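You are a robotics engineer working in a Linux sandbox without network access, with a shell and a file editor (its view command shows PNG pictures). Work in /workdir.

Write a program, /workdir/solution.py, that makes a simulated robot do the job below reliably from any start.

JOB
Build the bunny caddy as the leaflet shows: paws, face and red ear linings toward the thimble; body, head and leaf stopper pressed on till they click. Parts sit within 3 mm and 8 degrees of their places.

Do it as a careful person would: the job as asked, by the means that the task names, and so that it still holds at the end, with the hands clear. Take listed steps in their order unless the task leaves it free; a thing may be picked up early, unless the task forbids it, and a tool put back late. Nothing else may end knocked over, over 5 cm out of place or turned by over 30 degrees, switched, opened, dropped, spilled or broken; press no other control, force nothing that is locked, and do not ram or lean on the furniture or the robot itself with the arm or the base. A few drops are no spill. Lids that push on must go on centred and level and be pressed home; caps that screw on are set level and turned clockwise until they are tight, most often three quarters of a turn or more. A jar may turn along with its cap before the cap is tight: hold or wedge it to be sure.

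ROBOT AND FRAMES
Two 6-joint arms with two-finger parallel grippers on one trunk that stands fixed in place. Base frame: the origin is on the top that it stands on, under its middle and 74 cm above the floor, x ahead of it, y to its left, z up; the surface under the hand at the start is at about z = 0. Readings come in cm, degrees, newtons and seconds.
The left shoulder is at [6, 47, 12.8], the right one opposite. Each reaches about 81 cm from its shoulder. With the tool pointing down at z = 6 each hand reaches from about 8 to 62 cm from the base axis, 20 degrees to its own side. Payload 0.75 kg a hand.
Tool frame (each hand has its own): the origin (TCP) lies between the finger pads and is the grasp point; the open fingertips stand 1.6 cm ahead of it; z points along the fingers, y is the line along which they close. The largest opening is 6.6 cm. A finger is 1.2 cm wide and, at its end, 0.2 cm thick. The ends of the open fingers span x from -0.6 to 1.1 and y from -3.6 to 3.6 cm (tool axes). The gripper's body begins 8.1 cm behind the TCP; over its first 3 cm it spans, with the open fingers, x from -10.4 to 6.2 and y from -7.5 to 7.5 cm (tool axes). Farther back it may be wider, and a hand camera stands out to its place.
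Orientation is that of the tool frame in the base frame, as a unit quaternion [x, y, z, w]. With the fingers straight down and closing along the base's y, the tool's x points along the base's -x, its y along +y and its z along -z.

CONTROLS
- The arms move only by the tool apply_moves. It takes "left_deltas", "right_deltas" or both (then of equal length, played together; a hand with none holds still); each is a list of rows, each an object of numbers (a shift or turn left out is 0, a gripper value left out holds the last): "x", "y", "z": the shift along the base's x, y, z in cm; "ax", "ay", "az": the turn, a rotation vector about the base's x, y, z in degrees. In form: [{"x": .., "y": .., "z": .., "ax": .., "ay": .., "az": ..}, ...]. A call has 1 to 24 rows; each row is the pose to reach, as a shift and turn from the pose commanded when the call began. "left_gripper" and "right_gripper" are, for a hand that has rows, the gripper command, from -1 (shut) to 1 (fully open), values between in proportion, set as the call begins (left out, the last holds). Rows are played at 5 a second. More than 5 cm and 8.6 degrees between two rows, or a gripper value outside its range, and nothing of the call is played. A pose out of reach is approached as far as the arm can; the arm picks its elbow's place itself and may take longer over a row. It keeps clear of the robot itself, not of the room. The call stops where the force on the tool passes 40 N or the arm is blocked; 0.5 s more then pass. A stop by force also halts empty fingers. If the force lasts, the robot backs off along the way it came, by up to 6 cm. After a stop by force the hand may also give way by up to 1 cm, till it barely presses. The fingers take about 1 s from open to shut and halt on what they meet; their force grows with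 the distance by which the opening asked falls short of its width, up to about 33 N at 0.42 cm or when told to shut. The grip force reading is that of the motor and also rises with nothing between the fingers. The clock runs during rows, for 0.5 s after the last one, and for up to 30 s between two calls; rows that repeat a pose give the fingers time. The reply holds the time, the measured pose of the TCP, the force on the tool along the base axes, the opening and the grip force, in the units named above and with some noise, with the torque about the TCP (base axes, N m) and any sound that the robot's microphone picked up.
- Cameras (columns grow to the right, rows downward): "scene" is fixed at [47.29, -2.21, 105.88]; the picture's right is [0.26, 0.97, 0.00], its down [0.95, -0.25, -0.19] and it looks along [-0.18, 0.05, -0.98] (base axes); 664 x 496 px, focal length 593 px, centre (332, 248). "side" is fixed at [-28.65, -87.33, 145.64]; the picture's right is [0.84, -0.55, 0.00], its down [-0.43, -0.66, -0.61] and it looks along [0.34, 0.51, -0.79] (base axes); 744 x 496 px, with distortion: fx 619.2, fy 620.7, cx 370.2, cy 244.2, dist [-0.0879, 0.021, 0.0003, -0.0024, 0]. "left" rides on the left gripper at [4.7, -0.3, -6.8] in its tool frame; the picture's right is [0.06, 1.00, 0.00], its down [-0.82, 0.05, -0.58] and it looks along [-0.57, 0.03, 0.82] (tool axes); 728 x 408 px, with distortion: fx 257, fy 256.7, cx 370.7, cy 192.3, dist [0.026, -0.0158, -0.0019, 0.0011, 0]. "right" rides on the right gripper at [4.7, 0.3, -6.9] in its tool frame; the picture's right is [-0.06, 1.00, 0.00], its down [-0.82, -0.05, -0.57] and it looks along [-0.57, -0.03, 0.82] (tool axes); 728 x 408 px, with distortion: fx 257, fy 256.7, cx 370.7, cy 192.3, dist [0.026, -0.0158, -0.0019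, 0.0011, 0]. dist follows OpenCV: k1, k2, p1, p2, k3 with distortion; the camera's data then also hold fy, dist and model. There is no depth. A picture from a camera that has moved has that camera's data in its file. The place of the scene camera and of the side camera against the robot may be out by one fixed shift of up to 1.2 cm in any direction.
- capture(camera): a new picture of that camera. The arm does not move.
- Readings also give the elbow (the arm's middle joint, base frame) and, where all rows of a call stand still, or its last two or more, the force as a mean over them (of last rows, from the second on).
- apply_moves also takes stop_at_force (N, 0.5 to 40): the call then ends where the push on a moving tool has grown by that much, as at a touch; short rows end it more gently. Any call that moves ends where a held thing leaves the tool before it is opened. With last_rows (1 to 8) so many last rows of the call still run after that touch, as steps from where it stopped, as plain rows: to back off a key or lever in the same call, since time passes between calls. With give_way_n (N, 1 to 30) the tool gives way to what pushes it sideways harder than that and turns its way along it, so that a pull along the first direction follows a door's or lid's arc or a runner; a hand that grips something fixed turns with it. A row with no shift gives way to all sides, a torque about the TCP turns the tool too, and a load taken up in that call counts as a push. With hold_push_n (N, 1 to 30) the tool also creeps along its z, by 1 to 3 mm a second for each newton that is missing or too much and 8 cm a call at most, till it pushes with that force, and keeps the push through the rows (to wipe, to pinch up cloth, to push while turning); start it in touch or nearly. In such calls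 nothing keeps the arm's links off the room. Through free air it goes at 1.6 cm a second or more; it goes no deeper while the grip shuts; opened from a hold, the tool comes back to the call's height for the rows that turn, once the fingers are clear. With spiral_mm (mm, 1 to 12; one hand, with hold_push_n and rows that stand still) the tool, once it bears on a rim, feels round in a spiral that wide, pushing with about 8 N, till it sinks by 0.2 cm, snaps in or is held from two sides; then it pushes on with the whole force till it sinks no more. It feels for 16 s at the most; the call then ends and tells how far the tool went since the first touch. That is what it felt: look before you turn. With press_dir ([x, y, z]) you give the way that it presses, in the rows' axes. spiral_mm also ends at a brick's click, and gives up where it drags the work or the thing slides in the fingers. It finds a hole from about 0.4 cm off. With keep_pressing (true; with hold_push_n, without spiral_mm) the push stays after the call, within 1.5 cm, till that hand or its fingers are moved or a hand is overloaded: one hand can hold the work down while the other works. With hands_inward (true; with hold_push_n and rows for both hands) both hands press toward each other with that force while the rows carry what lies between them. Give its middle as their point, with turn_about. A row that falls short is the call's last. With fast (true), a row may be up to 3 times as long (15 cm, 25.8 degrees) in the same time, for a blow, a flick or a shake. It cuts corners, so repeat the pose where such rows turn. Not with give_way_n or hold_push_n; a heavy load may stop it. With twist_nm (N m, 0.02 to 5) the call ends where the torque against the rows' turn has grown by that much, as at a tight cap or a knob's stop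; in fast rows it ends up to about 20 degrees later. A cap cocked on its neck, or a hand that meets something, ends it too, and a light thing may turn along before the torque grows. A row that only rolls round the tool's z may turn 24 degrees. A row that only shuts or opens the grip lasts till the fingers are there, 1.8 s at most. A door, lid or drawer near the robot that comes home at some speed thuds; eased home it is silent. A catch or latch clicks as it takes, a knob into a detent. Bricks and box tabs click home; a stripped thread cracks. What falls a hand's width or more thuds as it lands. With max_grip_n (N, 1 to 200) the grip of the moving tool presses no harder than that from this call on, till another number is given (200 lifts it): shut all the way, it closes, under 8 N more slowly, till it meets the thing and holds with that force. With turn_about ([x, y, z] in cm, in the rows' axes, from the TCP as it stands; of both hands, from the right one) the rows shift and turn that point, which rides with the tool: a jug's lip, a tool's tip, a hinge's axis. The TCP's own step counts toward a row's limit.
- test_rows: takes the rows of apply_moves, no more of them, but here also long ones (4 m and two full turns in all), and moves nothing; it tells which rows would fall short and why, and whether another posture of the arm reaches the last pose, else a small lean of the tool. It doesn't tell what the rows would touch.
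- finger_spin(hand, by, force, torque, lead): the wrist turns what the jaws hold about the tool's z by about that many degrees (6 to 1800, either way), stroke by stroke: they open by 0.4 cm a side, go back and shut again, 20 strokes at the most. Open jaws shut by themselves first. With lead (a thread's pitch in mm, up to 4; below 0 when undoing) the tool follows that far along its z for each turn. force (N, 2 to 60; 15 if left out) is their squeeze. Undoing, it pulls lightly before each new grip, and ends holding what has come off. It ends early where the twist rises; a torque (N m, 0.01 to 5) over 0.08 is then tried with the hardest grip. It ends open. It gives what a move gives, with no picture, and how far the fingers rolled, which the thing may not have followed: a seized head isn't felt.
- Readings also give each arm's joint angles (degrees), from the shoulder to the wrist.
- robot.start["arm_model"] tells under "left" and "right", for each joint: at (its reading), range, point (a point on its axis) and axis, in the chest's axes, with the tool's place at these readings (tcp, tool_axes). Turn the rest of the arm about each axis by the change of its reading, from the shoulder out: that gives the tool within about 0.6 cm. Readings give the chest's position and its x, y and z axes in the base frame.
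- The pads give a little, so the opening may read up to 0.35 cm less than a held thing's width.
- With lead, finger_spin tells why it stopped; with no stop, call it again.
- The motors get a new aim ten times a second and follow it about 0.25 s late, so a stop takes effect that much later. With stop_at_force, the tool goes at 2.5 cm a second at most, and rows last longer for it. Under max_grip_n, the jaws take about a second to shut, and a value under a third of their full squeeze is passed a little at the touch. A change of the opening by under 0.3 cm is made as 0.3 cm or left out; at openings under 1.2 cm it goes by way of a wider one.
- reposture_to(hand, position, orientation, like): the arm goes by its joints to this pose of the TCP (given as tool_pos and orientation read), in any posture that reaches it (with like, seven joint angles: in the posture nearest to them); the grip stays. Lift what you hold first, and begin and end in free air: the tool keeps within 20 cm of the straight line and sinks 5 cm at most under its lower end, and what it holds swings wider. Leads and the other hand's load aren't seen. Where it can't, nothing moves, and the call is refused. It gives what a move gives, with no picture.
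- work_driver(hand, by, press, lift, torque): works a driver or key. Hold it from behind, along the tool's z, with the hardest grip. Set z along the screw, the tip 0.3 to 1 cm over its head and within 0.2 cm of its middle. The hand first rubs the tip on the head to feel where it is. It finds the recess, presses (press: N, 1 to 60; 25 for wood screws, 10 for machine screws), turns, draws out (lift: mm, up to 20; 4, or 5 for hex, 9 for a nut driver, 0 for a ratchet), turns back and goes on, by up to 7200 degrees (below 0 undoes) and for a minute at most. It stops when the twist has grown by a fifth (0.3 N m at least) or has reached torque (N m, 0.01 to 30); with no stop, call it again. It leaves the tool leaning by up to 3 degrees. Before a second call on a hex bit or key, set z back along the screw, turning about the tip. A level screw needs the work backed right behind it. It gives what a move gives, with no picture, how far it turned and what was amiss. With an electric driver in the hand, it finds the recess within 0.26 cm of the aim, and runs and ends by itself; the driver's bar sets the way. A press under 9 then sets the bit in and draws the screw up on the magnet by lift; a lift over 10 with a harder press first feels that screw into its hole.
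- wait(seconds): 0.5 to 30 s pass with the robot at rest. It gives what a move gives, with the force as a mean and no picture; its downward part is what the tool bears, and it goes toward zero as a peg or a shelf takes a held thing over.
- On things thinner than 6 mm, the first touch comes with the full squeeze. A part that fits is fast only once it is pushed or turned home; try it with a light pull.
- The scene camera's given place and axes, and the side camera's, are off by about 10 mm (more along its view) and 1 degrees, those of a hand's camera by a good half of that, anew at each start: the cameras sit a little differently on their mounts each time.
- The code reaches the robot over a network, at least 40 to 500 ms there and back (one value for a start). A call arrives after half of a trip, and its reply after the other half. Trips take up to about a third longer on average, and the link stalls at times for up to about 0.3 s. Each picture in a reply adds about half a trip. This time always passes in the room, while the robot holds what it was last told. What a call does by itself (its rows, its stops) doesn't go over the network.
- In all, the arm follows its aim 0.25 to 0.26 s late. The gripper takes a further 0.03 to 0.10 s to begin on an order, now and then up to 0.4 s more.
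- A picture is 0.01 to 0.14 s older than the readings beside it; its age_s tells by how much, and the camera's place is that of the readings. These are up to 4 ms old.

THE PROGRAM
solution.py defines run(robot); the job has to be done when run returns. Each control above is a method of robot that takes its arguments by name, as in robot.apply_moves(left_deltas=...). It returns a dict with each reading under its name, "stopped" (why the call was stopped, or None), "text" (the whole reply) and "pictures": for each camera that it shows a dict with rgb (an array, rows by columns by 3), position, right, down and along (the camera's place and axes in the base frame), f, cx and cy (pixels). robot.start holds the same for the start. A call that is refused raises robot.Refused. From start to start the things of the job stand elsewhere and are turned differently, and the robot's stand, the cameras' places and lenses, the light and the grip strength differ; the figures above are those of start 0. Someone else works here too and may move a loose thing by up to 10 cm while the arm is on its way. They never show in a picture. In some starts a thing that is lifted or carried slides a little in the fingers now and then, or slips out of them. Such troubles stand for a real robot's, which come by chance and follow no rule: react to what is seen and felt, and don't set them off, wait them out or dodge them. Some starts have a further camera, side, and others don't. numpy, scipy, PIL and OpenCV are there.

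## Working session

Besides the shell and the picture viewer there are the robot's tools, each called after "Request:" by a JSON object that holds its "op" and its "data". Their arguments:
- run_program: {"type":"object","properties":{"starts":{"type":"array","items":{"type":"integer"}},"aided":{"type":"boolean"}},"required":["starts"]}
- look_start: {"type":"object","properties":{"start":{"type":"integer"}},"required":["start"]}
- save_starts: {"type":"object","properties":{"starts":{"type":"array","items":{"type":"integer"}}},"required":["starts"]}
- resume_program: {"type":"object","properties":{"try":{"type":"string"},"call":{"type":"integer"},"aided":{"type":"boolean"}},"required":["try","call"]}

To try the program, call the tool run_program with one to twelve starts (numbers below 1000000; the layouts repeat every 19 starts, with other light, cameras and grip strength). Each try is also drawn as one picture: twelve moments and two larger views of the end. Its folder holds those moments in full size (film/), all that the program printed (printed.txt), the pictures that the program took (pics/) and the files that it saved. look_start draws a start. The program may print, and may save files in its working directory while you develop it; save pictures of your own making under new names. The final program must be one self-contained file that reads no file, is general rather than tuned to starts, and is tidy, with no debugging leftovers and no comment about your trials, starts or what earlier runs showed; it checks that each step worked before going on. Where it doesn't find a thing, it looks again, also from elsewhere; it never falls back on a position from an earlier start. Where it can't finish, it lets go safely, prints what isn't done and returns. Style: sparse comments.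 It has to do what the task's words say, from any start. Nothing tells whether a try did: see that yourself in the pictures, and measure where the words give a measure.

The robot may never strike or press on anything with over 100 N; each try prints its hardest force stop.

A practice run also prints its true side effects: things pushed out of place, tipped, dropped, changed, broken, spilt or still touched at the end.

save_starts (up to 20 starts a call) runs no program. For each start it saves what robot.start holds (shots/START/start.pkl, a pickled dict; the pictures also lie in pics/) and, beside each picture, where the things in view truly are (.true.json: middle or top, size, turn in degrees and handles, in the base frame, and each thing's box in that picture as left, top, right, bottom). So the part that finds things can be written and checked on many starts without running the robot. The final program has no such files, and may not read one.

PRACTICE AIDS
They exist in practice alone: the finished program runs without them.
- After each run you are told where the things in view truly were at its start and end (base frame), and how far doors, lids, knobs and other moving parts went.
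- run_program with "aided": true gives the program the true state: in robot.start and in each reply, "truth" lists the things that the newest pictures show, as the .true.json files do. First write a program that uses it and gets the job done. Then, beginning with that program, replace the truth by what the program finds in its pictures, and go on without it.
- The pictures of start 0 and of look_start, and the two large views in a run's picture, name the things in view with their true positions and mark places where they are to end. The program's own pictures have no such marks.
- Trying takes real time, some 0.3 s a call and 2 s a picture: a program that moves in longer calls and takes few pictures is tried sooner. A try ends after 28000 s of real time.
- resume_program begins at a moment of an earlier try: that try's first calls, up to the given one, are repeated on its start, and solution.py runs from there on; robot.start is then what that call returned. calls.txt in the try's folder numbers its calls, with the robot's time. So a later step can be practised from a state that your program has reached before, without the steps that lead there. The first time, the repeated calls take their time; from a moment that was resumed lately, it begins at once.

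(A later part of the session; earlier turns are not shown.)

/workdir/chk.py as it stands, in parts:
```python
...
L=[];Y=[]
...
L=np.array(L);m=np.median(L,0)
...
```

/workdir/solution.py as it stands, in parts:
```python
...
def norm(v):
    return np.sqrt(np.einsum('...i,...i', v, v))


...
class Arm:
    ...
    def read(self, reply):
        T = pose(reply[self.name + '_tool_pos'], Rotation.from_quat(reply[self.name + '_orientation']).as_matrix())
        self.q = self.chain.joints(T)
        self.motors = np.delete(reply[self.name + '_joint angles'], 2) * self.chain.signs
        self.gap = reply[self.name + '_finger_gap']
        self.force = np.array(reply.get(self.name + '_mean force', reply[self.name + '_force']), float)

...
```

View /workdir/runs/033_start106/film.png

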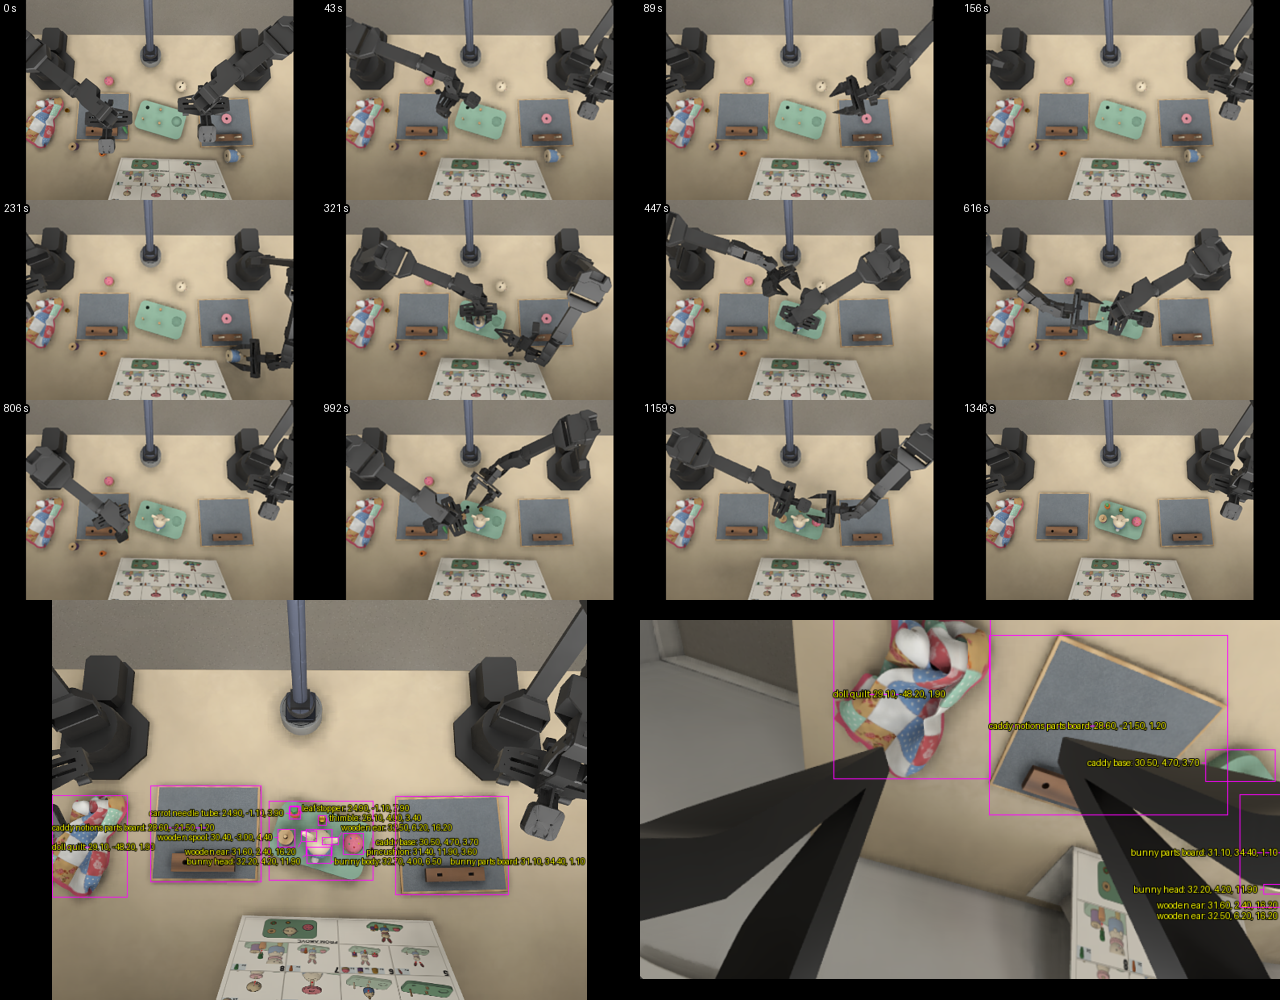

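Request:
{"op": "run_program", "data": {"starts": [110,111,112,113,114,115,116,117,118]}}

```text
start 110: the program ran to its end; ended at 1465 s after 799 calls; force stops 0; side effects: none; picture: runs/034_start110/film.png
truly, at the start (base frame, cm): caddy base middle [33.8, 6.9, 3.7], turned -90.0 degrees; bunny collar middle [33.1, 35.9, 1.3], turned -90.0 degrees; wooden ear middle [41.6, 39.0, 4.4], turned -90.0 degrees; wooden ear middle [41.7, 32.0, 4.4], turned -90.0 degrees; pincushion middle [29.5, -19.2, 2.8], turned 140.0 degrees; wooden spool middle [18.4, -15.1, 2.9], turned 20.0 degrees; thimble middle [31.5, -10.6, 0.9], turned -180.0 degrees; carrot needle tube middle [48.0, -12.0, 3.2], turned 23.0 degrees; bunny body middle [44.0, 21.9, 2.4], turned 0.0 degrees; bunny head middle [44.5, 45.0, 3.2], turned 171.0 degrees; leaf stopper middle [29.0, -36.4, 1.6], turned -136.0 degrees; bunny parts board middle [34.7, 35.4, 1.1], turned -90.0 degrees; caddy notions parts board middle [29.3, -24.7, 1.2], turned -90.0 degrees; leaflet middle [63.0, 7.5, 13.3], turned -90.0 degrees; doll quilt middle [34.1, -48.2, 1.9], its own corners [[31.7, -52.5, 0.1], [25.2, -47.1, 0.1], [47.2, -48.3, 0.1], [42.4, -59.7, 0.1]], 26% lying open
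truly, at the end (base frame, cm): caddy base middle [33.8, 6.9, 3.7], turned -91.0 degrees; bunny collar middle [35.6, 6.9, 9.0], turned -13.0 degrees; wooden ear middle [35.5, 4.9, 16.2], turned -91.0 degrees; wooden ear middle [35.7, 8.9, 16.1], turned -91.0 degrees; pincushion middle [32.6, 14.2, 3.6], turned -119.0 degrees; wooden spool middle [35.9, -0.5, 4.4], turned 108.0 degrees; thimble middle [29.6, 5.8, 3.4], turned 115.0 degrees; carrot needle tube middle [30.1, -0.3, 3.9], turned 50.0 degrees; bunny body middle [36.1, 6.8, 6.5], turned -90.0 degrees; bunny head middle [35.6, 6.9, 11.8], turned -92.0 degrees; leaf stopper middle [30.1, -0.3, 7.9], turned -65.0 degrees; doll quilt middle [34.1, -48.2, 1.9], its own corners [[31.7, -52.5, 0.1], [25.2, -47.1, 0.1], [47.2, -48.3, 0.1], [42.4, -59.7, 0.1]], 26% lying open; bunny parts board middle [34.6, 35.4, 1.1], turned -90.0 degrees; caddy notions parts board middle [29.3, -24.7, 1.2], turned -90.0 degrees
The caddy is built.

start 111: the program ran to its end; ended at 1568 s after 896 calls; force stops 0; side effects: none; picture: runs/034_start111/film.png
truly, at the start (base frame, cm): caddy base middle [28.9, -8.3, 3.7], turned -84.0 degrees; bunny collar middle [30.3, 21.5, 1.3], turned -85.0 degrees; wooden ear middle [38.6, 25.2, 4.4], turned -85.0 degrees; wooden ear middle [39.1, 18.2, 4.4], turned -85.0 degrees; pincushion middle [42.3, -49.9, 2.6], turned 40.0 degrees; wooden spool middle [42.6, -15.7, 2.1], turned 57.0 degrees; thimble middle [48.9, -44.5, 1.1], turned 141.0 degrees; carrot needle tube middle [25.4, -39.6, 4.0], turned -75.0 degrees; bunny body middle [46.8, 12.2, 2.0], turned 16.0 degrees; bunny head middle [15.8, 33.2, 2.4], turned -70.0 degrees; leaf stopper middle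 [16.4, -35.4, 0.8], turned 169.0 degrees; bunny parts board middle [31.9, 21.1, 1.1], turned -85.0 degrees; caddy notions parts board middle [29.6, -38.7, 1.2], turned -87.0 degrees; leaflet middle [61.6, -5.9, 13.3], turned -90.0 degrees; doll quilt middle [34.1, -63.2, 1.9], its own corners [[31.7, -67.5, 0.1], [25.2, -62.1, 0.1], [47.3, -63.2, 0.1], [42.5, -74.7, 0.1]], 26% lying open
truly, at the end (base frame, cm): caddy base middle [28.8, -8.1, 3.7], turned -84.0 degrees; bunny collar middle [30.6, -7.9, 9.0], turned -142.0 degrees; wooden ear middle [30.9, -9.8, 16.1], turned -84.0 degrees; wooden ear middle [30.4, -5.9, 16.1], turned -83.0 degrees; pincushion middle [26.9, -1.1, 3.6], turned -15.0 degrees; wooden spool middle [31.8, -15.2, 4.4], turned -177.0 degrees; thimble middle [24.8, -9.6, 3.4], turned 6.0 degrees; carrot needle tube middle [26.1, -15.6, 3.9], turned 111.0 degrees; bunny body middle [31.1, -7.8, 6.5], turned -84.0 degrees; bunny head middle [30.6, -7.9, 11.8], turned -84.0 degrees; leaf stopper middle [26.1, -15.6, 7.9], turned 89.0 degrees; caddy notions parts board middle [29.6, -38.7, 1.2], turned -87.0 degrees; bunny parts board middle [31.8, 20.9, 1.1], turned -85.0 degrees; doll quilt middle [34.1, -63.2, 1.9], its own corners [[31.7, -67.5, 0.1], [25.2, -62.1, 0.1], [47.3, -63.2, 0.1], [42.5, -74.7, 0.1]], 26% lying open
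The caddy is built.

start 112: the program ran to its end; ended at 1646 s after 928 calls; force stops 0; side effects: none; picture: runs/034_start112/film.png
truly, at the start (base frame, cm): caddy base middle [34.8, 3.7, 3.7], turned -93.0 degrees; bunny collar middle [30.5, 33.2, 1.3], turned -86.0 degrees; wooden ear middle [38.8, 36.8, 4.4], turned -86.0 degrees; wooden ear middle [39.3, 29.8, 4.4], turned -86.0 degrees; pincushion middle [21.7, -18.4, 2.6], turned 13.0 degrees; wooden spool middle [49.3, -22.4, 2.1], turned -76.0 degrees; thimble middle [23.4, -40.9, 1.1], turned -60.0 degrees; carrot needle tube middle [22.3, -3.7, 3.2], turned 99.0 degrees; bunny body middle [19.0, 14.2, 2.0], turned -84.0 degrees; bunny head middle [42.3, 15.7, 2.2], turned -16.0 degrees; leaf stopper middle [43.4, -17.7, 1.6], turned 31.0 degrees; caddy notions parts board middle [33.6, -26.5, 1.2], turned -90.0 degrees; leaflet middle [59.1, 4.9, 13.3], turned -92.0 degrees; bunny parts board middle [32.0, 32.8, 1.1], turned -86.0 degrees; doll quilt middle [34.1, -53.2, 1.9], its own corners [[31.7, -57.5, 0.1], [25.2, -52.1, 0.1], [47.2, -53.3, 0.1], [42.4, -64.7, 0.1]], 26% lying open
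truly, at the end (base frame, cm): caddy base middle [34.7, 3.3, 3.7], turned -96.0 degrees; bunny collar middle [36.5, 3.2, 9.0], turned -15.0 degrees; wooden ear middle [36.7, 5.1, 16.1], turned -95.0 degrees; wooden ear middle [36.3, 1.2, 16.1], turned -96.0 degrees; pincushion middle [34.3, 10.7, 3.6], turned -148.0 degrees; wooden spool middle [36.2, -4.2, 4.4], turned 15.0 degrees; thimble middle [30.4, 2.4, 3.4], turned 101.0 degrees; carrot needle tube middle [30.4, -3.5, 3.9], turned 172.0 degrees; bunny body middle [37.0, 3.1, 6.5], turned -94.0 degrees; bunny head middle [36.5, 3.1, 11.8], turned -96.0 degrees; leaf stopper middle [30.4, -3.5, 7.9], turned 143.0 degrees; bunny parts board middle [31.8, 32.9, 1.1], turned -86.0 degrees; doll quilt middle [34.1, -53.2, 1.9], its own corners [[31.7, -57.5, 0.1], [25.2, -52.1, 0.1], [47.2, -53.3, 0.1], [42.4, -64.7, 0.1]], 26% lying open; caddy notions parts board middle [33.6, -26.5, 1.2], turned -90.0 degrees
The caddy is built.

start 113: the program ran to its end; ended at 1319 s after 801 calls; force stops 0; side effects: none; picture: runs/034_start113/film.png
truly, at the start (base frame, cm): caddy base middle [31.3, 0.6, 3.7], turned -94.0 degrees; bunny collar middle [33.7, 30.1, 1.3], turned -74.0 degrees; wooden ear middle [41.1, 35.3, 4.4], turned -74.0 degrees; wooden ear middle [43.0, 28.6, 4.4], turned -74.0 degrees; pincushion middle [17.9, -29.6, 2.5], turned -10.0 degrees; wooden spool middle [46.5, -22.3, 2.1], turned -85.0 degrees; thimble middle [38.8, -19.3, 1.9], turned -89.0 degrees; carrot needle tube middle [16.8, -5.0, 3.2], turned -85.0 degrees; bunny body middle [28.6, 24.3, 2.8], turned -57.0 degrees; bunny head middle [24.8, 37.4, 3.2], turned 36.0 degrees; leaf stopper middle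 [16.1, -15.8, 0.8], turned 92.0 degrees; caddy notions parts board middle [30.1, -29.4, 1.2], turned -88.0 degrees; bunny parts board middle [35.3, 30.1, 1.1], turned -74.0 degrees; leaflet middle [61.6, -0.9, 13.3], turned -89.0 degrees; doll quilt middle [34.1, -53.2, 1.9], its own corners [[31.7, -57.5, 0.1], [25.2, -52.1, 0.1], [47.2, -53.3, 0.1], [42.4, -64.7, 0.1]], 26% lying open
truly, at the end (base frame, cm): caddy base middle [31.3, 0.5, 3.7], turned -94.0 degrees; bunny collar middle [33.0, 0.4, 9.0], turned -55.0 degrees; wooden ear middle [33.2, 2.4, 16.1], turned -94.0 degrees; wooden ear middle [32.8, -1.5, 16.1], turned -95.0 degrees; pincushion middle [30.6, 7.7, 3.6], turned -140.0 degrees; wooden spool middle [32.9, -7.0, 4.4], turned -101.0 degrees; thimble middle [26.9, -0.3, 3.4], turned -116.0 degrees; carrot needle tube middle [27.1, -6.3, 3.9], turned 39.0 degrees; bunny body middle [33.6, 0.4, 6.5], turned -95.0 degrees; bunny head middle [33.1, 0.4, 11.8], turned -95.0 degrees; leaf stopper middle [27.1, -6.3, 7.9], turned -152.0 degrees; caddy notions parts board middle [30.1, -29.4, 1.2], turned -88.0 degrees; doll quilt middle [34.1, -53.2, 1.9], its own corners [[31.7, -57.5, 0.1], [25.2, -52.1, 0.1], [47.2, -53.3, 0.1], [42.4, -64.7, 0.1]], 26% lying open; bunny parts board middle [35.2, 30.2, 1.1], turned -74.0 degrees
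The caddy is built.

start 114: the program ran to its end; ended at 1514 s after 811 calls; force stops 0; side effects: none; picture: runs/034_start114/film.png
truly, at the start (base frame, cm): caddy base middle [29.5, -3.6, 3.7], turned -82.0 degrees; bunny collar middle [35.2, 24.5, 1.3], turned -86.0 degrees; wooden ear middle [43.4, 28.1, 4.4], turned -86.0 degrees; wooden ear middle [43.9, 21.1, 4.4], turned -86.0 degrees; pincushion middle [26.7, -42.3, 2.8], turned -33.0 degrees; wooden spool middle [50.2, -29.3, 1.6], turned -82.0 degrees; thimble middle [44.6, -16.2, 1.1], turned 95.0 degrees; carrot needle tube middle [20.7, -34.9, 1.1], turned 84.0 degrees; bunny body middle [29.4, 38.5, 2.0], turned 149.0 degrees; bunny head middle [16.9, 22.7, 2.4], turned -77.0 degrees; leaf stopper middle [48.6, -11.2, 0.8], turned 72.0 degrees; bunny parts board middle [36.7, 24.1, 1.1], turned -86.0 degrees; caddy notions parts board middle [36.0, -31.6, 1.2], turned -92.0 degrees; leaflet middle [62.3, -3.1, 13.3], turned -88.0 degrees
truly, at the end (base frame, cm): caddy base middle [29.4, -3.5, 3.7], turned -81.0 degrees; bunny collar middle [31.2, -3.1, 9.0], turned 161.0 degrees; wooden ear middle [30.9, -1.2, 16.1], turned -82.0 degrees; wooden ear middle [31.3, -5.1, 16.2], turned -83.0 degrees; pincushion middle [27.1, 3.5, 3.6], turned 149.0 degrees; wooden spool middle [32.7, -10.4, 4.4], turned 153.0 degrees; thimble middle [25.5, -5.2, 3.4], turned 125.0 degrees; carrot needle tube middle [27.0, -11.1, 3.9], turned 122.0 degrees; bunny body middle [31.7, -3.1, 6.5], turned -83.0 degrees; bunny head middle [31.2, -3.2, 11.8], turned -83.0 degrees; leaf stopper middle [27.0, -11.1, 7.9], turned -43.0 degrees; caddy notions parts board middle [36.0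, -31.6, 1.2], turned -92.0 degrees; bunny parts board middle [36.1, 24.5, 1.1], turned -86.0 degrees; doll quilt middle [34.1, -58.2, 1.9], its own corners [[31.7, -62.5, 0.1], [25.2, -57.1, 0.1], [47.2, -58.3, 0.1], [42.4, -69.7, 0.1]], 26% lying open
The caddy is built.

start 115: the program ran to its end; ended at 1425 s after 843 calls; force stops 1, the hardest at 40 N; side effects: none; picture: runs/034_start115/film.png
truly, at the start (base frame, cm): caddy base middle [26.7, 2.9, 3.7], turned -98.0 degrees; bunny collar middle [29.0, 33.6, 1.3], turned -85.0 degrees; wooden ear middle [37.1, 37.4, 4.4], turned -85.0 degrees; wooden ear middle [37.8, 30.4, 4.4], turned -85.0 degrees; pincushion middle [39.7, -2.2, 2.0], turned 31.0 degrees; wooden spool middle [26.9, -33.7, 2.9], turned 126.0 degrees; thimble middle [31.2, -45.5, 1.1], turned 41.0 degrees; carrot needle tube middle [41.6, 12.0, 3.2], turned -154.0 degrees; bunny body middle [16.2, 24.1, 2.0], turned -153.0 degrees; bunny head middle [21.7, 48.2, 2.4], turned 151.0 degrees; leaf stopper middle [13.8, -17.8, 0.8], turned 81.0 degrees; caddy notions parts board middle [27.7, -25.5, 1.2], turned -90.0 degrees; leaflet middle [56.7, -1.5, 13.3], turned -87.0 degrees; bunny parts board middle [30.5, 33.3, 1.1], turned -85.0 degrees
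truly, at the end (base frame, cm): caddy base middle [26.7, 2.8, 3.7], turned -98.0 degrees; bunny collar middle [28.5, 2.6, 9.0], turned 80.0 degrees; wooden ear middle [28.8, 4.5, 16.1], turned -96.0 degrees; wooden ear middle [28.3, 0.6, 16.2], turned -97.0 degrees; pincushion middle [26.5, 10.1, 3.6], turned 122.0 degrees; wooden spool middle [28.0, -4.8, 4.4], turned 87.0 degrees; thimble middle [22.4, 2.1, 3.4], turned 178.0 degrees; carrot needle tube middle [22.3, -3.8, 3.9], turned -64.0 degrees; bunny body middle [29.0, 2.5, 6.5], turned -96.0 degrees; bunny head middle [28.5, 2.6, 11.8], turned -97.0 degrees; leaf stopper middle [22.3, -3.8, 7.9], turned -120.0 degrees; bunny parts board middle [30.3, 33.3, 1.1], turned -85.0 degrees; doll quilt middle [29.1, -53.2, 1.9], its own corners [[26.7, -57.5, 0.1], [20.2, -52.1, 0.1], [42.3, -53.2, 0.1], [37.5, -64.7, 0.1]], 26% lying open; caddy notions parts board middle [27.7, -25.5, 1.2], turned -90.0 degrees
The caddy is built.

start 116: the program ran to its end; ended at 1251 s after 686 calls; force stops 0; side effects: none; picture: runs/034_start116/film.png
truly, at the start (base frame, cm): caddy base middle [31.7, 0.5, 3.7], turned -102.0 degrees; bunny collar middle [33.3, 30.8, 1.3], turned -89.0 degrees; wooden ear middle [41.7, 33.9, 4.4], turned -89.0 degrees; wooden ear middle [41.8, 26.9, 4.4], turned -89.0 degrees; pincushion middle [43.3, -16.1, 2.8], turned -8.0 degrees; wooden spool middle [33.4, -42.7, 2.1], turned 134.0 degrees; thimble middle [47.9, -1.1, 1.1], turned -61.0 degrees; carrot needle tube middle [13.4, -7.7, 3.2], turned 70.0 degrees; bunny body middle [36.5, 17.9, 2.8], turned -9.0 degrees; bunny head middle [38.3, 41.2, 3.2], turned -2.0 degrees; leaf stopper middle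 [41.9, -35.0, 1.6], turned -93.0 degrees; bunny parts board middle [34.8, 30.3, 1.1], turned -89.0 degrees; caddy notions parts board middle [33.6, -26.5, 1.2], turned -90.0 degrees; leaflet middle [61.3, 4.0, 13.3], turned -91.0 degrees; doll quilt middle [34.1, -53.2, 1.9], its own corners [[31.7, -57.5, 0.1], [25.2, -52.1, 0.1], [47.2, -53.3, 0.1], [42.4, -64.7, 0.1]], 26% lying open
truly, at the end (base frame, cm): caddy base middle [31.4, 0.9, 3.7], turned -102.0 degrees; bunny collar middle [33.1, 0.5, 9.0], turned 105.0 degrees; wooden ear middle [32.7, -1.4, 16.1], turned -102.0 degrees; wooden ear middle [33.6, 2.4, 16.1], turned -101.0 degrees; pincushion middle [31.7, 8.1, 3.6], turned -81.0 degrees; wooden spool middle [32.0, -6.8, 4.4], turned 1.0 degrees; thimble middle [27.1, 0.6, 3.4], turned -83.0 degrees; carrot needle tube middle [26.4, -5.4, 3.9], turned -75.0 degrees; bunny body middle [33.6, 0.4, 6.5], turned -103.0 degrees; bunny head middle [33.1, 0.5, 11.8], turned -102.0 degrees; leaf stopper middle [26.4, -5.4, 7.9], turned -178.0 degrees; doll quilt middle [34.1, -53.2, 1.9], its own corners [[31.7, -57.5, 0.1], [25.2, -52.1, 0.1], [47.2, -53.3, 0.1], [42.4, -64.7, 0.1]], 26% lying open; bunny parts board middle [34.5, 30.3, 1.1], turned -90.0 degrees; caddy notions parts board middle [33.6, -26.5, 1.2], turned -90.0 degrees
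The caddy is built.

start 117: the program ran to its end; ended at 1355 s after 723 calls; force stops 0; side effects: none; picture: runs/034_start117/film.png
truly, at the start (base frame, cm): caddy base middle [34.5, 2.6, 3.7], turned -84.0 degrees; bunny collar middle [32.5, 33.5, 1.3], turned -103.0 degrees; wooden ear middle [41.5, 34.5, 4.4], turned -103.0 degrees; wooden ear middle [39.9, 27.7, 4.4], turned -103.0 degrees; pincushion middle [20.9, -37.8, 2.8], turned -162.0 degrees; wooden spool middle [15.3, -22.3, 1.6], turned -90.0 degrees; thimble middle [27.1, -15.5, 1.9], turned 39.0 degrees; carrot needle tube middle [56.8, -26.1, 3.2], turned -161.0 degrees; bunny body middle [37.8, 42.4, 2.8], turned -35.0 degrees; bunny head middle [21.1, -4.2, 2.4], turned -37.0 degrees; leaf stopper middle [37.9, -33.2, 1.6], turned 107.0 degrees; caddy notions parts board middle [29.9, -25.5, 1.2], turned -85.0 degrees; leaflet middle [59.9, 2.3, 13.3], turned -89.0 degrees; bunny parts board middle [33.9, 32.7, 1.1], turned -103.0 degrees; doll quilt middle [34.1, -53.2, 1.9], its own corners [[31.7, -57.5, 0.1], [25.2, -52.1, 0.1], [47.3, -53.2, 0.1], [42.5, -64.7, 0.1]], 26% lying open
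truly, at the end (base frame, cm): caddy base middle [34.3, 2.9, 3.7], turned -84.0 degrees; bunny collar middle [36.1, 3.1, 9.0], turned 170.0 degrees; wooden ear middle [36.2, 1.1, 16.1], turned -84.0 degrees; wooden ear middle [35.9, 5.1, 16.1], turned -83.0 degrees; pincushion middle [32.3, 9.8, 3.6], turned -62.0 degrees; wooden spool middle [37.3, -4.2, 4.4], turned 153.0 degrees; thimble middle [30.2, 1.1, 3.4], turned 31.0 degrees; carrot needle tube middle [31.5, -4.7, 3.9], turned -96.0 degrees; bunny body middle [36.5, 3.1, 6.5], turned -84.0 degrees; bunny head middle [36.0, 3.1, 11.8], turned -84.0 degrees; leaf stopper middle [31.5, -4.7, 7.9], turned -145.0 degrees; bunny parts board middle [33.5, 32.8, 1.1], turned -103.0 degrees; doll quilt middle [34.1, -53.2, 1.9], its own corners [[31.7, -57.5, 0.1], [25.2, -52.1, 0.1], [47.3, -53.2, 0.1], [42.5, -64.7, 0.1]], 26% lying open; caddy notions parts board middle [29.9, -25.5, 1.2], turned -85.0 degrees
The caddy is built.

start 118: the program ran to its end; ended at 1316 s after 772 calls; force stops 0; side effects: none; picture: runs/034_start118/film.png
truly, at the start (base frame, cm): caddy base middle [30.1, 1.3, 3.7], turned -92.0 degrees; bunny collar middle [32.0, 33.4, 1.3], turned -83.0 degrees; wooden ear middle [40.0, 37.5, 4.4], turned -83.0 degrees; wooden ear middle [40.9, 30.5, 4.4], turned -83.0 degrees; pincushion middle [46.9, 8.0, 2.0], turned 115.0 degrees; wooden spool middle [43.7, -4.3, 2.1], turned 161.0 degrees; thimble middle [48.2, -18.2, 1.1], turned -160.0 degrees; carrot needle tube middle [43.9, -10.2, 3.2], turned 102.0 degrees; bunny body middle [18.4, 19.1, 2.0], turned -140.0 degrees; bunny head middle [51.7, 31.2, 2.4], turned 147.0 degrees; leaf stopper middle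 [25.9, -26.6, 1.6], turned 107.0 degrees; bunny parts board middle [33.6, 33.1, 1.1], turned -83.0 degrees; caddy notions parts board middle [31.1, -29.5, 1.2], turned -103.0 degrees; leaflet middle [61.7, 4.6, 13.3], turned -88.0 degrees
truly, at the end (base frame, cm): caddy base middle [30.1, 1.1, 3.7], turned -92.0 degrees; bunny collar middle [31.9, 1.0, 9.0], turned 35.0 degrees; wooden ear middle [31.7, -0.9, 16.2], turned -94.0 degrees; wooden ear middle [31.8, 3.1, 16.1], turned -94.0 degrees; pincushion middle [29.3, 8.3, 3.6], turned 174.0 degrees; wooden spool middle [32.1, -6.4, 4.4], turned -145.0 degrees; thimble middle [25.9, 0.2, 3.4], turned 117.0 degrees; carrot needle tube middle [26.3, -5.9, 3.9], turned 109.0 degrees; bunny body middle [32.4, 1.0, 6.5], turned -95.0 degrees; bunny head middle [31.9, 1.0, 11.8], turned -94.0 degrees; leaf stopper middle [26.3, -5.9, 7.9], turned 139.0 degrees; bunny parts board middle [33.6, 33.2, 1.1], turned -83.0 degrees; caddy notions parts board middle [31.1, -29.5, 1.2], turned -103.0 degrees; doll quilt middle [34.1, -53.2, 1.9], its own corners [[31.7, -57.5, 0.1], [25.2, -52.1, 0.1], [47.3, -53.2, 0.1], [42.5, -64.7, 0.1]], 26% lying open
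The caddy is built.
```

```bash
cd /workdir && python - <<'E'
s=open('chk.py').read()
add='''110:[(33.8,6.9,3.7,-91),(35.6,6.9,9.0,0),(35.7,8.9,16.1,-91),(35.5,4.9,16.2,-91),(32.6,14.2,3.6,0),(35.9,-0.5,4.4,0),(29.6,5.8,3.4,0),(30.1,-0.3,3.9,0),(36.1,6.8,6.5,-90),(35.6,6.9,11.8,-92),(30.1,-0.3,7.9,0)],
111:[(28.8,-8.1,3.7,-84),(30.6,-7.9,9.0,0),(30.4,-5.9,16.1,-83),(30.9,-9.8,16.1,-84),(26.9,-1.1,3.6,0),(31.8,-15.2,4.4,0),(24.8,-9.6,3.4,0),(26.1,-15.6,3.9,0),(31.1,-7.8,6.5,-84),(30.6,-7.9,11.8,-84),(26.1,-15.6,7.9,0)],
112:[(34.7,3.3,3.7,-96),(36.5,3.2,9.0,0),(36.7,5.1,16.1,-95),(36.3,1.2,16.1,-96),(34.3,10.7,3.6,0),(36.2,-4.2,4.4,0),(30.4,2.4,3.4,0),(30.4,-3.5,3.9,0),(37.0,3.1,6.5,-94),(36.5,3.1,11.8,-96),(30.4,-3.5,7.9,0)],
113:[(31.3,0.5,3.7,-94),(33.0,0.4,9.0,0),(33.2,2.4,16.1,-94),(32.8,-1.5,16.1,-95),(30.6,7.7,3.6,0),(32.9,-7.0,4.4,0),(26.9,-0.3,3.4,0),(27.1,-6.3,3.9,0),(33.6,0.4,6.5,-95),(33.1,0.4,11.8,-95),(27.1,-6.3,7.9,0)],
114:[(29.4,-3.5,3.7,-81),(31.2,-3.1,9.0,0),(30.9,-1.2,16.1,-82),(31.3,-5.1,16.2,-83),(27.1,3.5,3.6,0),(32.7,-10.4,4.4,0),(25.5,-5.2,3.4,0),(27.0,-11.1,3.9,0),(31.7,-3.1,6.5,-83),(31.2,-3.2,11.8,-83),(27.0,-11.1,7.9,0)],
115:[(26.7,2.8,3.7,-98),(28.5,2.6,9.0,0),(28.8,4.5,16.1,-96),(28.3,0.6,16.2,-97),(26.5,10.1,3.6,0),(28.0,-4.8,4.4,0),(22.4,2.1,3.4,0),(22.3,-3.8,3.9,0),(29.0,2.5,6.5,-96),(28.5,2.6,11.8,-97),(22.3,-3.8,7.9,0)],
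116:[(31.4,0.9,3.7,-102),(33.1,0.5,9.0,0),(33.6,2.4,16.1,-101),(32.7,-1.4,16.1,-102),(31.7,8.1,3.6,0),(32.0,-6.8,4.4,0),(27.1,0.6,3.4,0),(26.4,-5.4,3.9,0),(33.6,0.4,6.5,-103),(33.1,0.5,11.8,-102),(26.4,-5.4,7.9,0)],
117:[(34.3,2.9,3.7,-84),(36.1,3.1,9.0,0),(35.9,5.1,16.1,-83),(36.2,1.1,16.1,-84),(32.3,9.8,3.6,0),(37.3,-4.2,4.4,0),(30.2,1.1,3.4,0),(31.5,-4.7,3.9,0),(36.5,3.1,6.5,-84),(36.0,3.1,11.8,-84),(31.5,-4.7,7.9,0)],
118:[(30.1,1.1,3.7,-92),(31.9,1.0,9.0,0),(31.8,3.1,16.1,-94),(31.7,-0.9,16.2,-94),(29.3,8.3,3.6,0),(32.1,-6.4,4.4,0),(25.9,0.2,3.4,0),(26.3,-5.9,3.9,0),(32.4,1.0,6.5,-95),(31.9,1.0,11.8,-94),(26.3,-5.9,7.9,0)],
}
names='''
open('chk.py','w').write(s.replace("}\nnames=",add))
E
cat >> chk.py <<'E'
print({s:float(np.linalg.norm(L[i]-m,axis=1).max().round(2)) for i,s in enumerate(R)})
E
python chk.py | sed -n '1,11p;$p'; md5sum solution.py runs/034_start118/solution.py runs/032_start100/solution.py; grep -n "#" solution.py | wc -l; grep -n -i "start [0-9]\|trial\|earlier run" solution.py | head
```

```text
collar [-0.01  1.8   9.  ] max dev cm 0.13
ear1 [-2.02  1.82 16.1 ] max dev cm 0.36
ear2 [ 1.93  1.73 16.1 ] max dev cm 0.19
cushion [-7.2 -1.2  3.6] max dev cm 0.16
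spool [7.37 2.23 4.4 ] max dev cm 0.16
thimble [ 1.15 -4.18  3.4 ] max dev cm 0.23
carrot [ 7.18 -3.56  3.9 ] max dev cm 0.19
body [0.  2.3 6.5] max dev cm 0.1
head [-1.00e-02  1.80e+00  1.18e+01] max dev cm 0.13
stopper [ 7.18 -3.56  7.9 ] max dev cm 0.19
max yaw off (ear,ear,body,head) [3. 4. 3. 4.]
{100: 0.16, 101: 0.13, 102: 0.17, 103: 0.18, 104: 0.13, 105: 0.19, 106: 0.36, 107: 0.16, 108: 0.13, 109: 0.12, 110: 0.15, 111: 0.18, 112: 0.2, 113: 0.19, 114: 0.16, 115: 0.19, 116: 0.1, 117: 0.23, 118: 0.2}
09416a1dc082ad4296188cb4da83e1c3  solution.py
09416a1dc082ad4296188cb4da83e1c3  runs/034_start118/solution.py
09416a1dc082ad4296188cb4da83e1c3  runs/032_start100/solution.py
23
```

View /workdir/runs/034_start115/film.png

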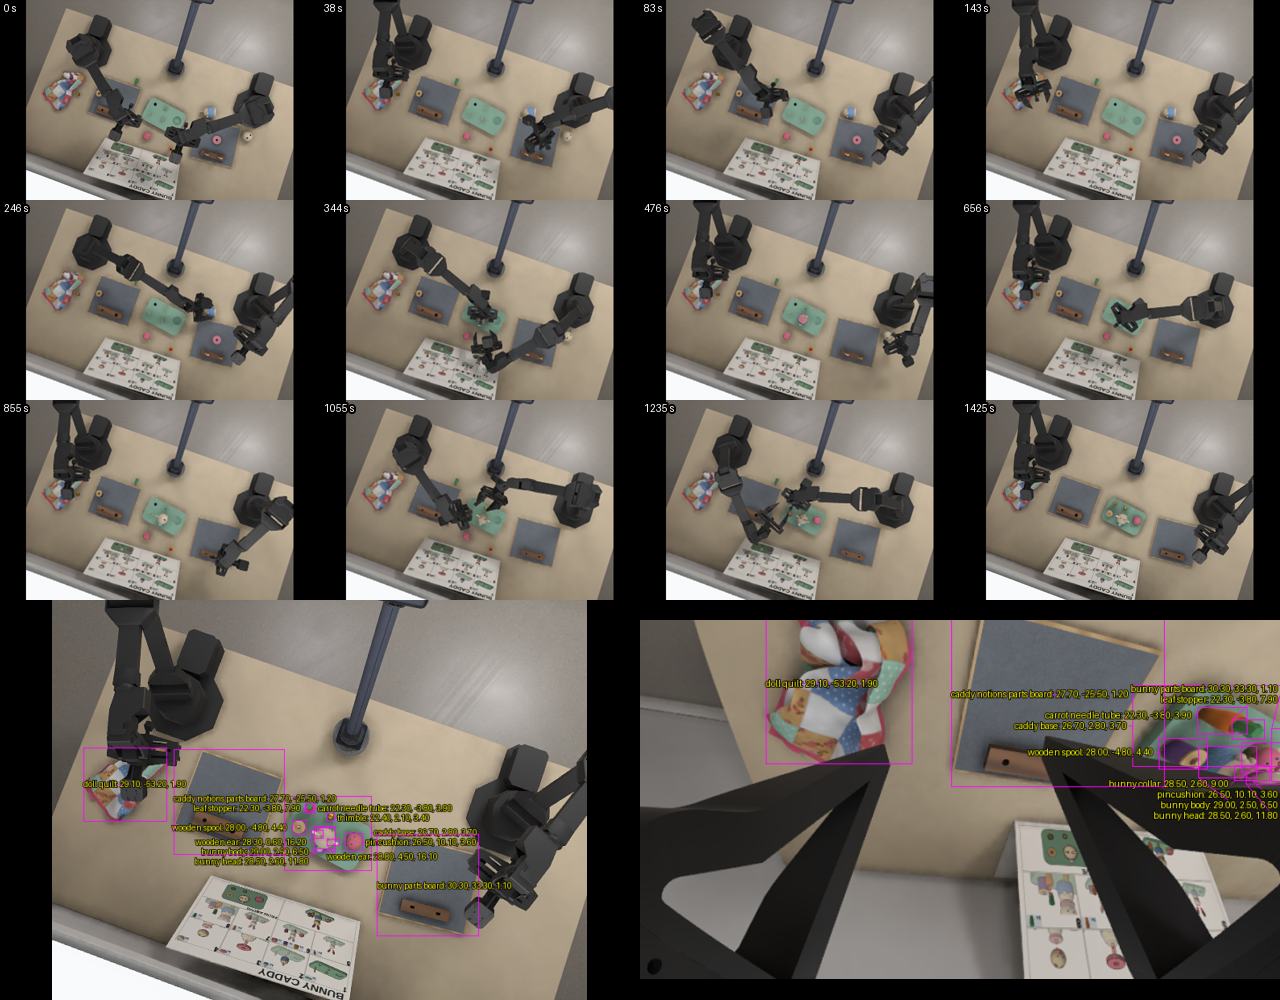

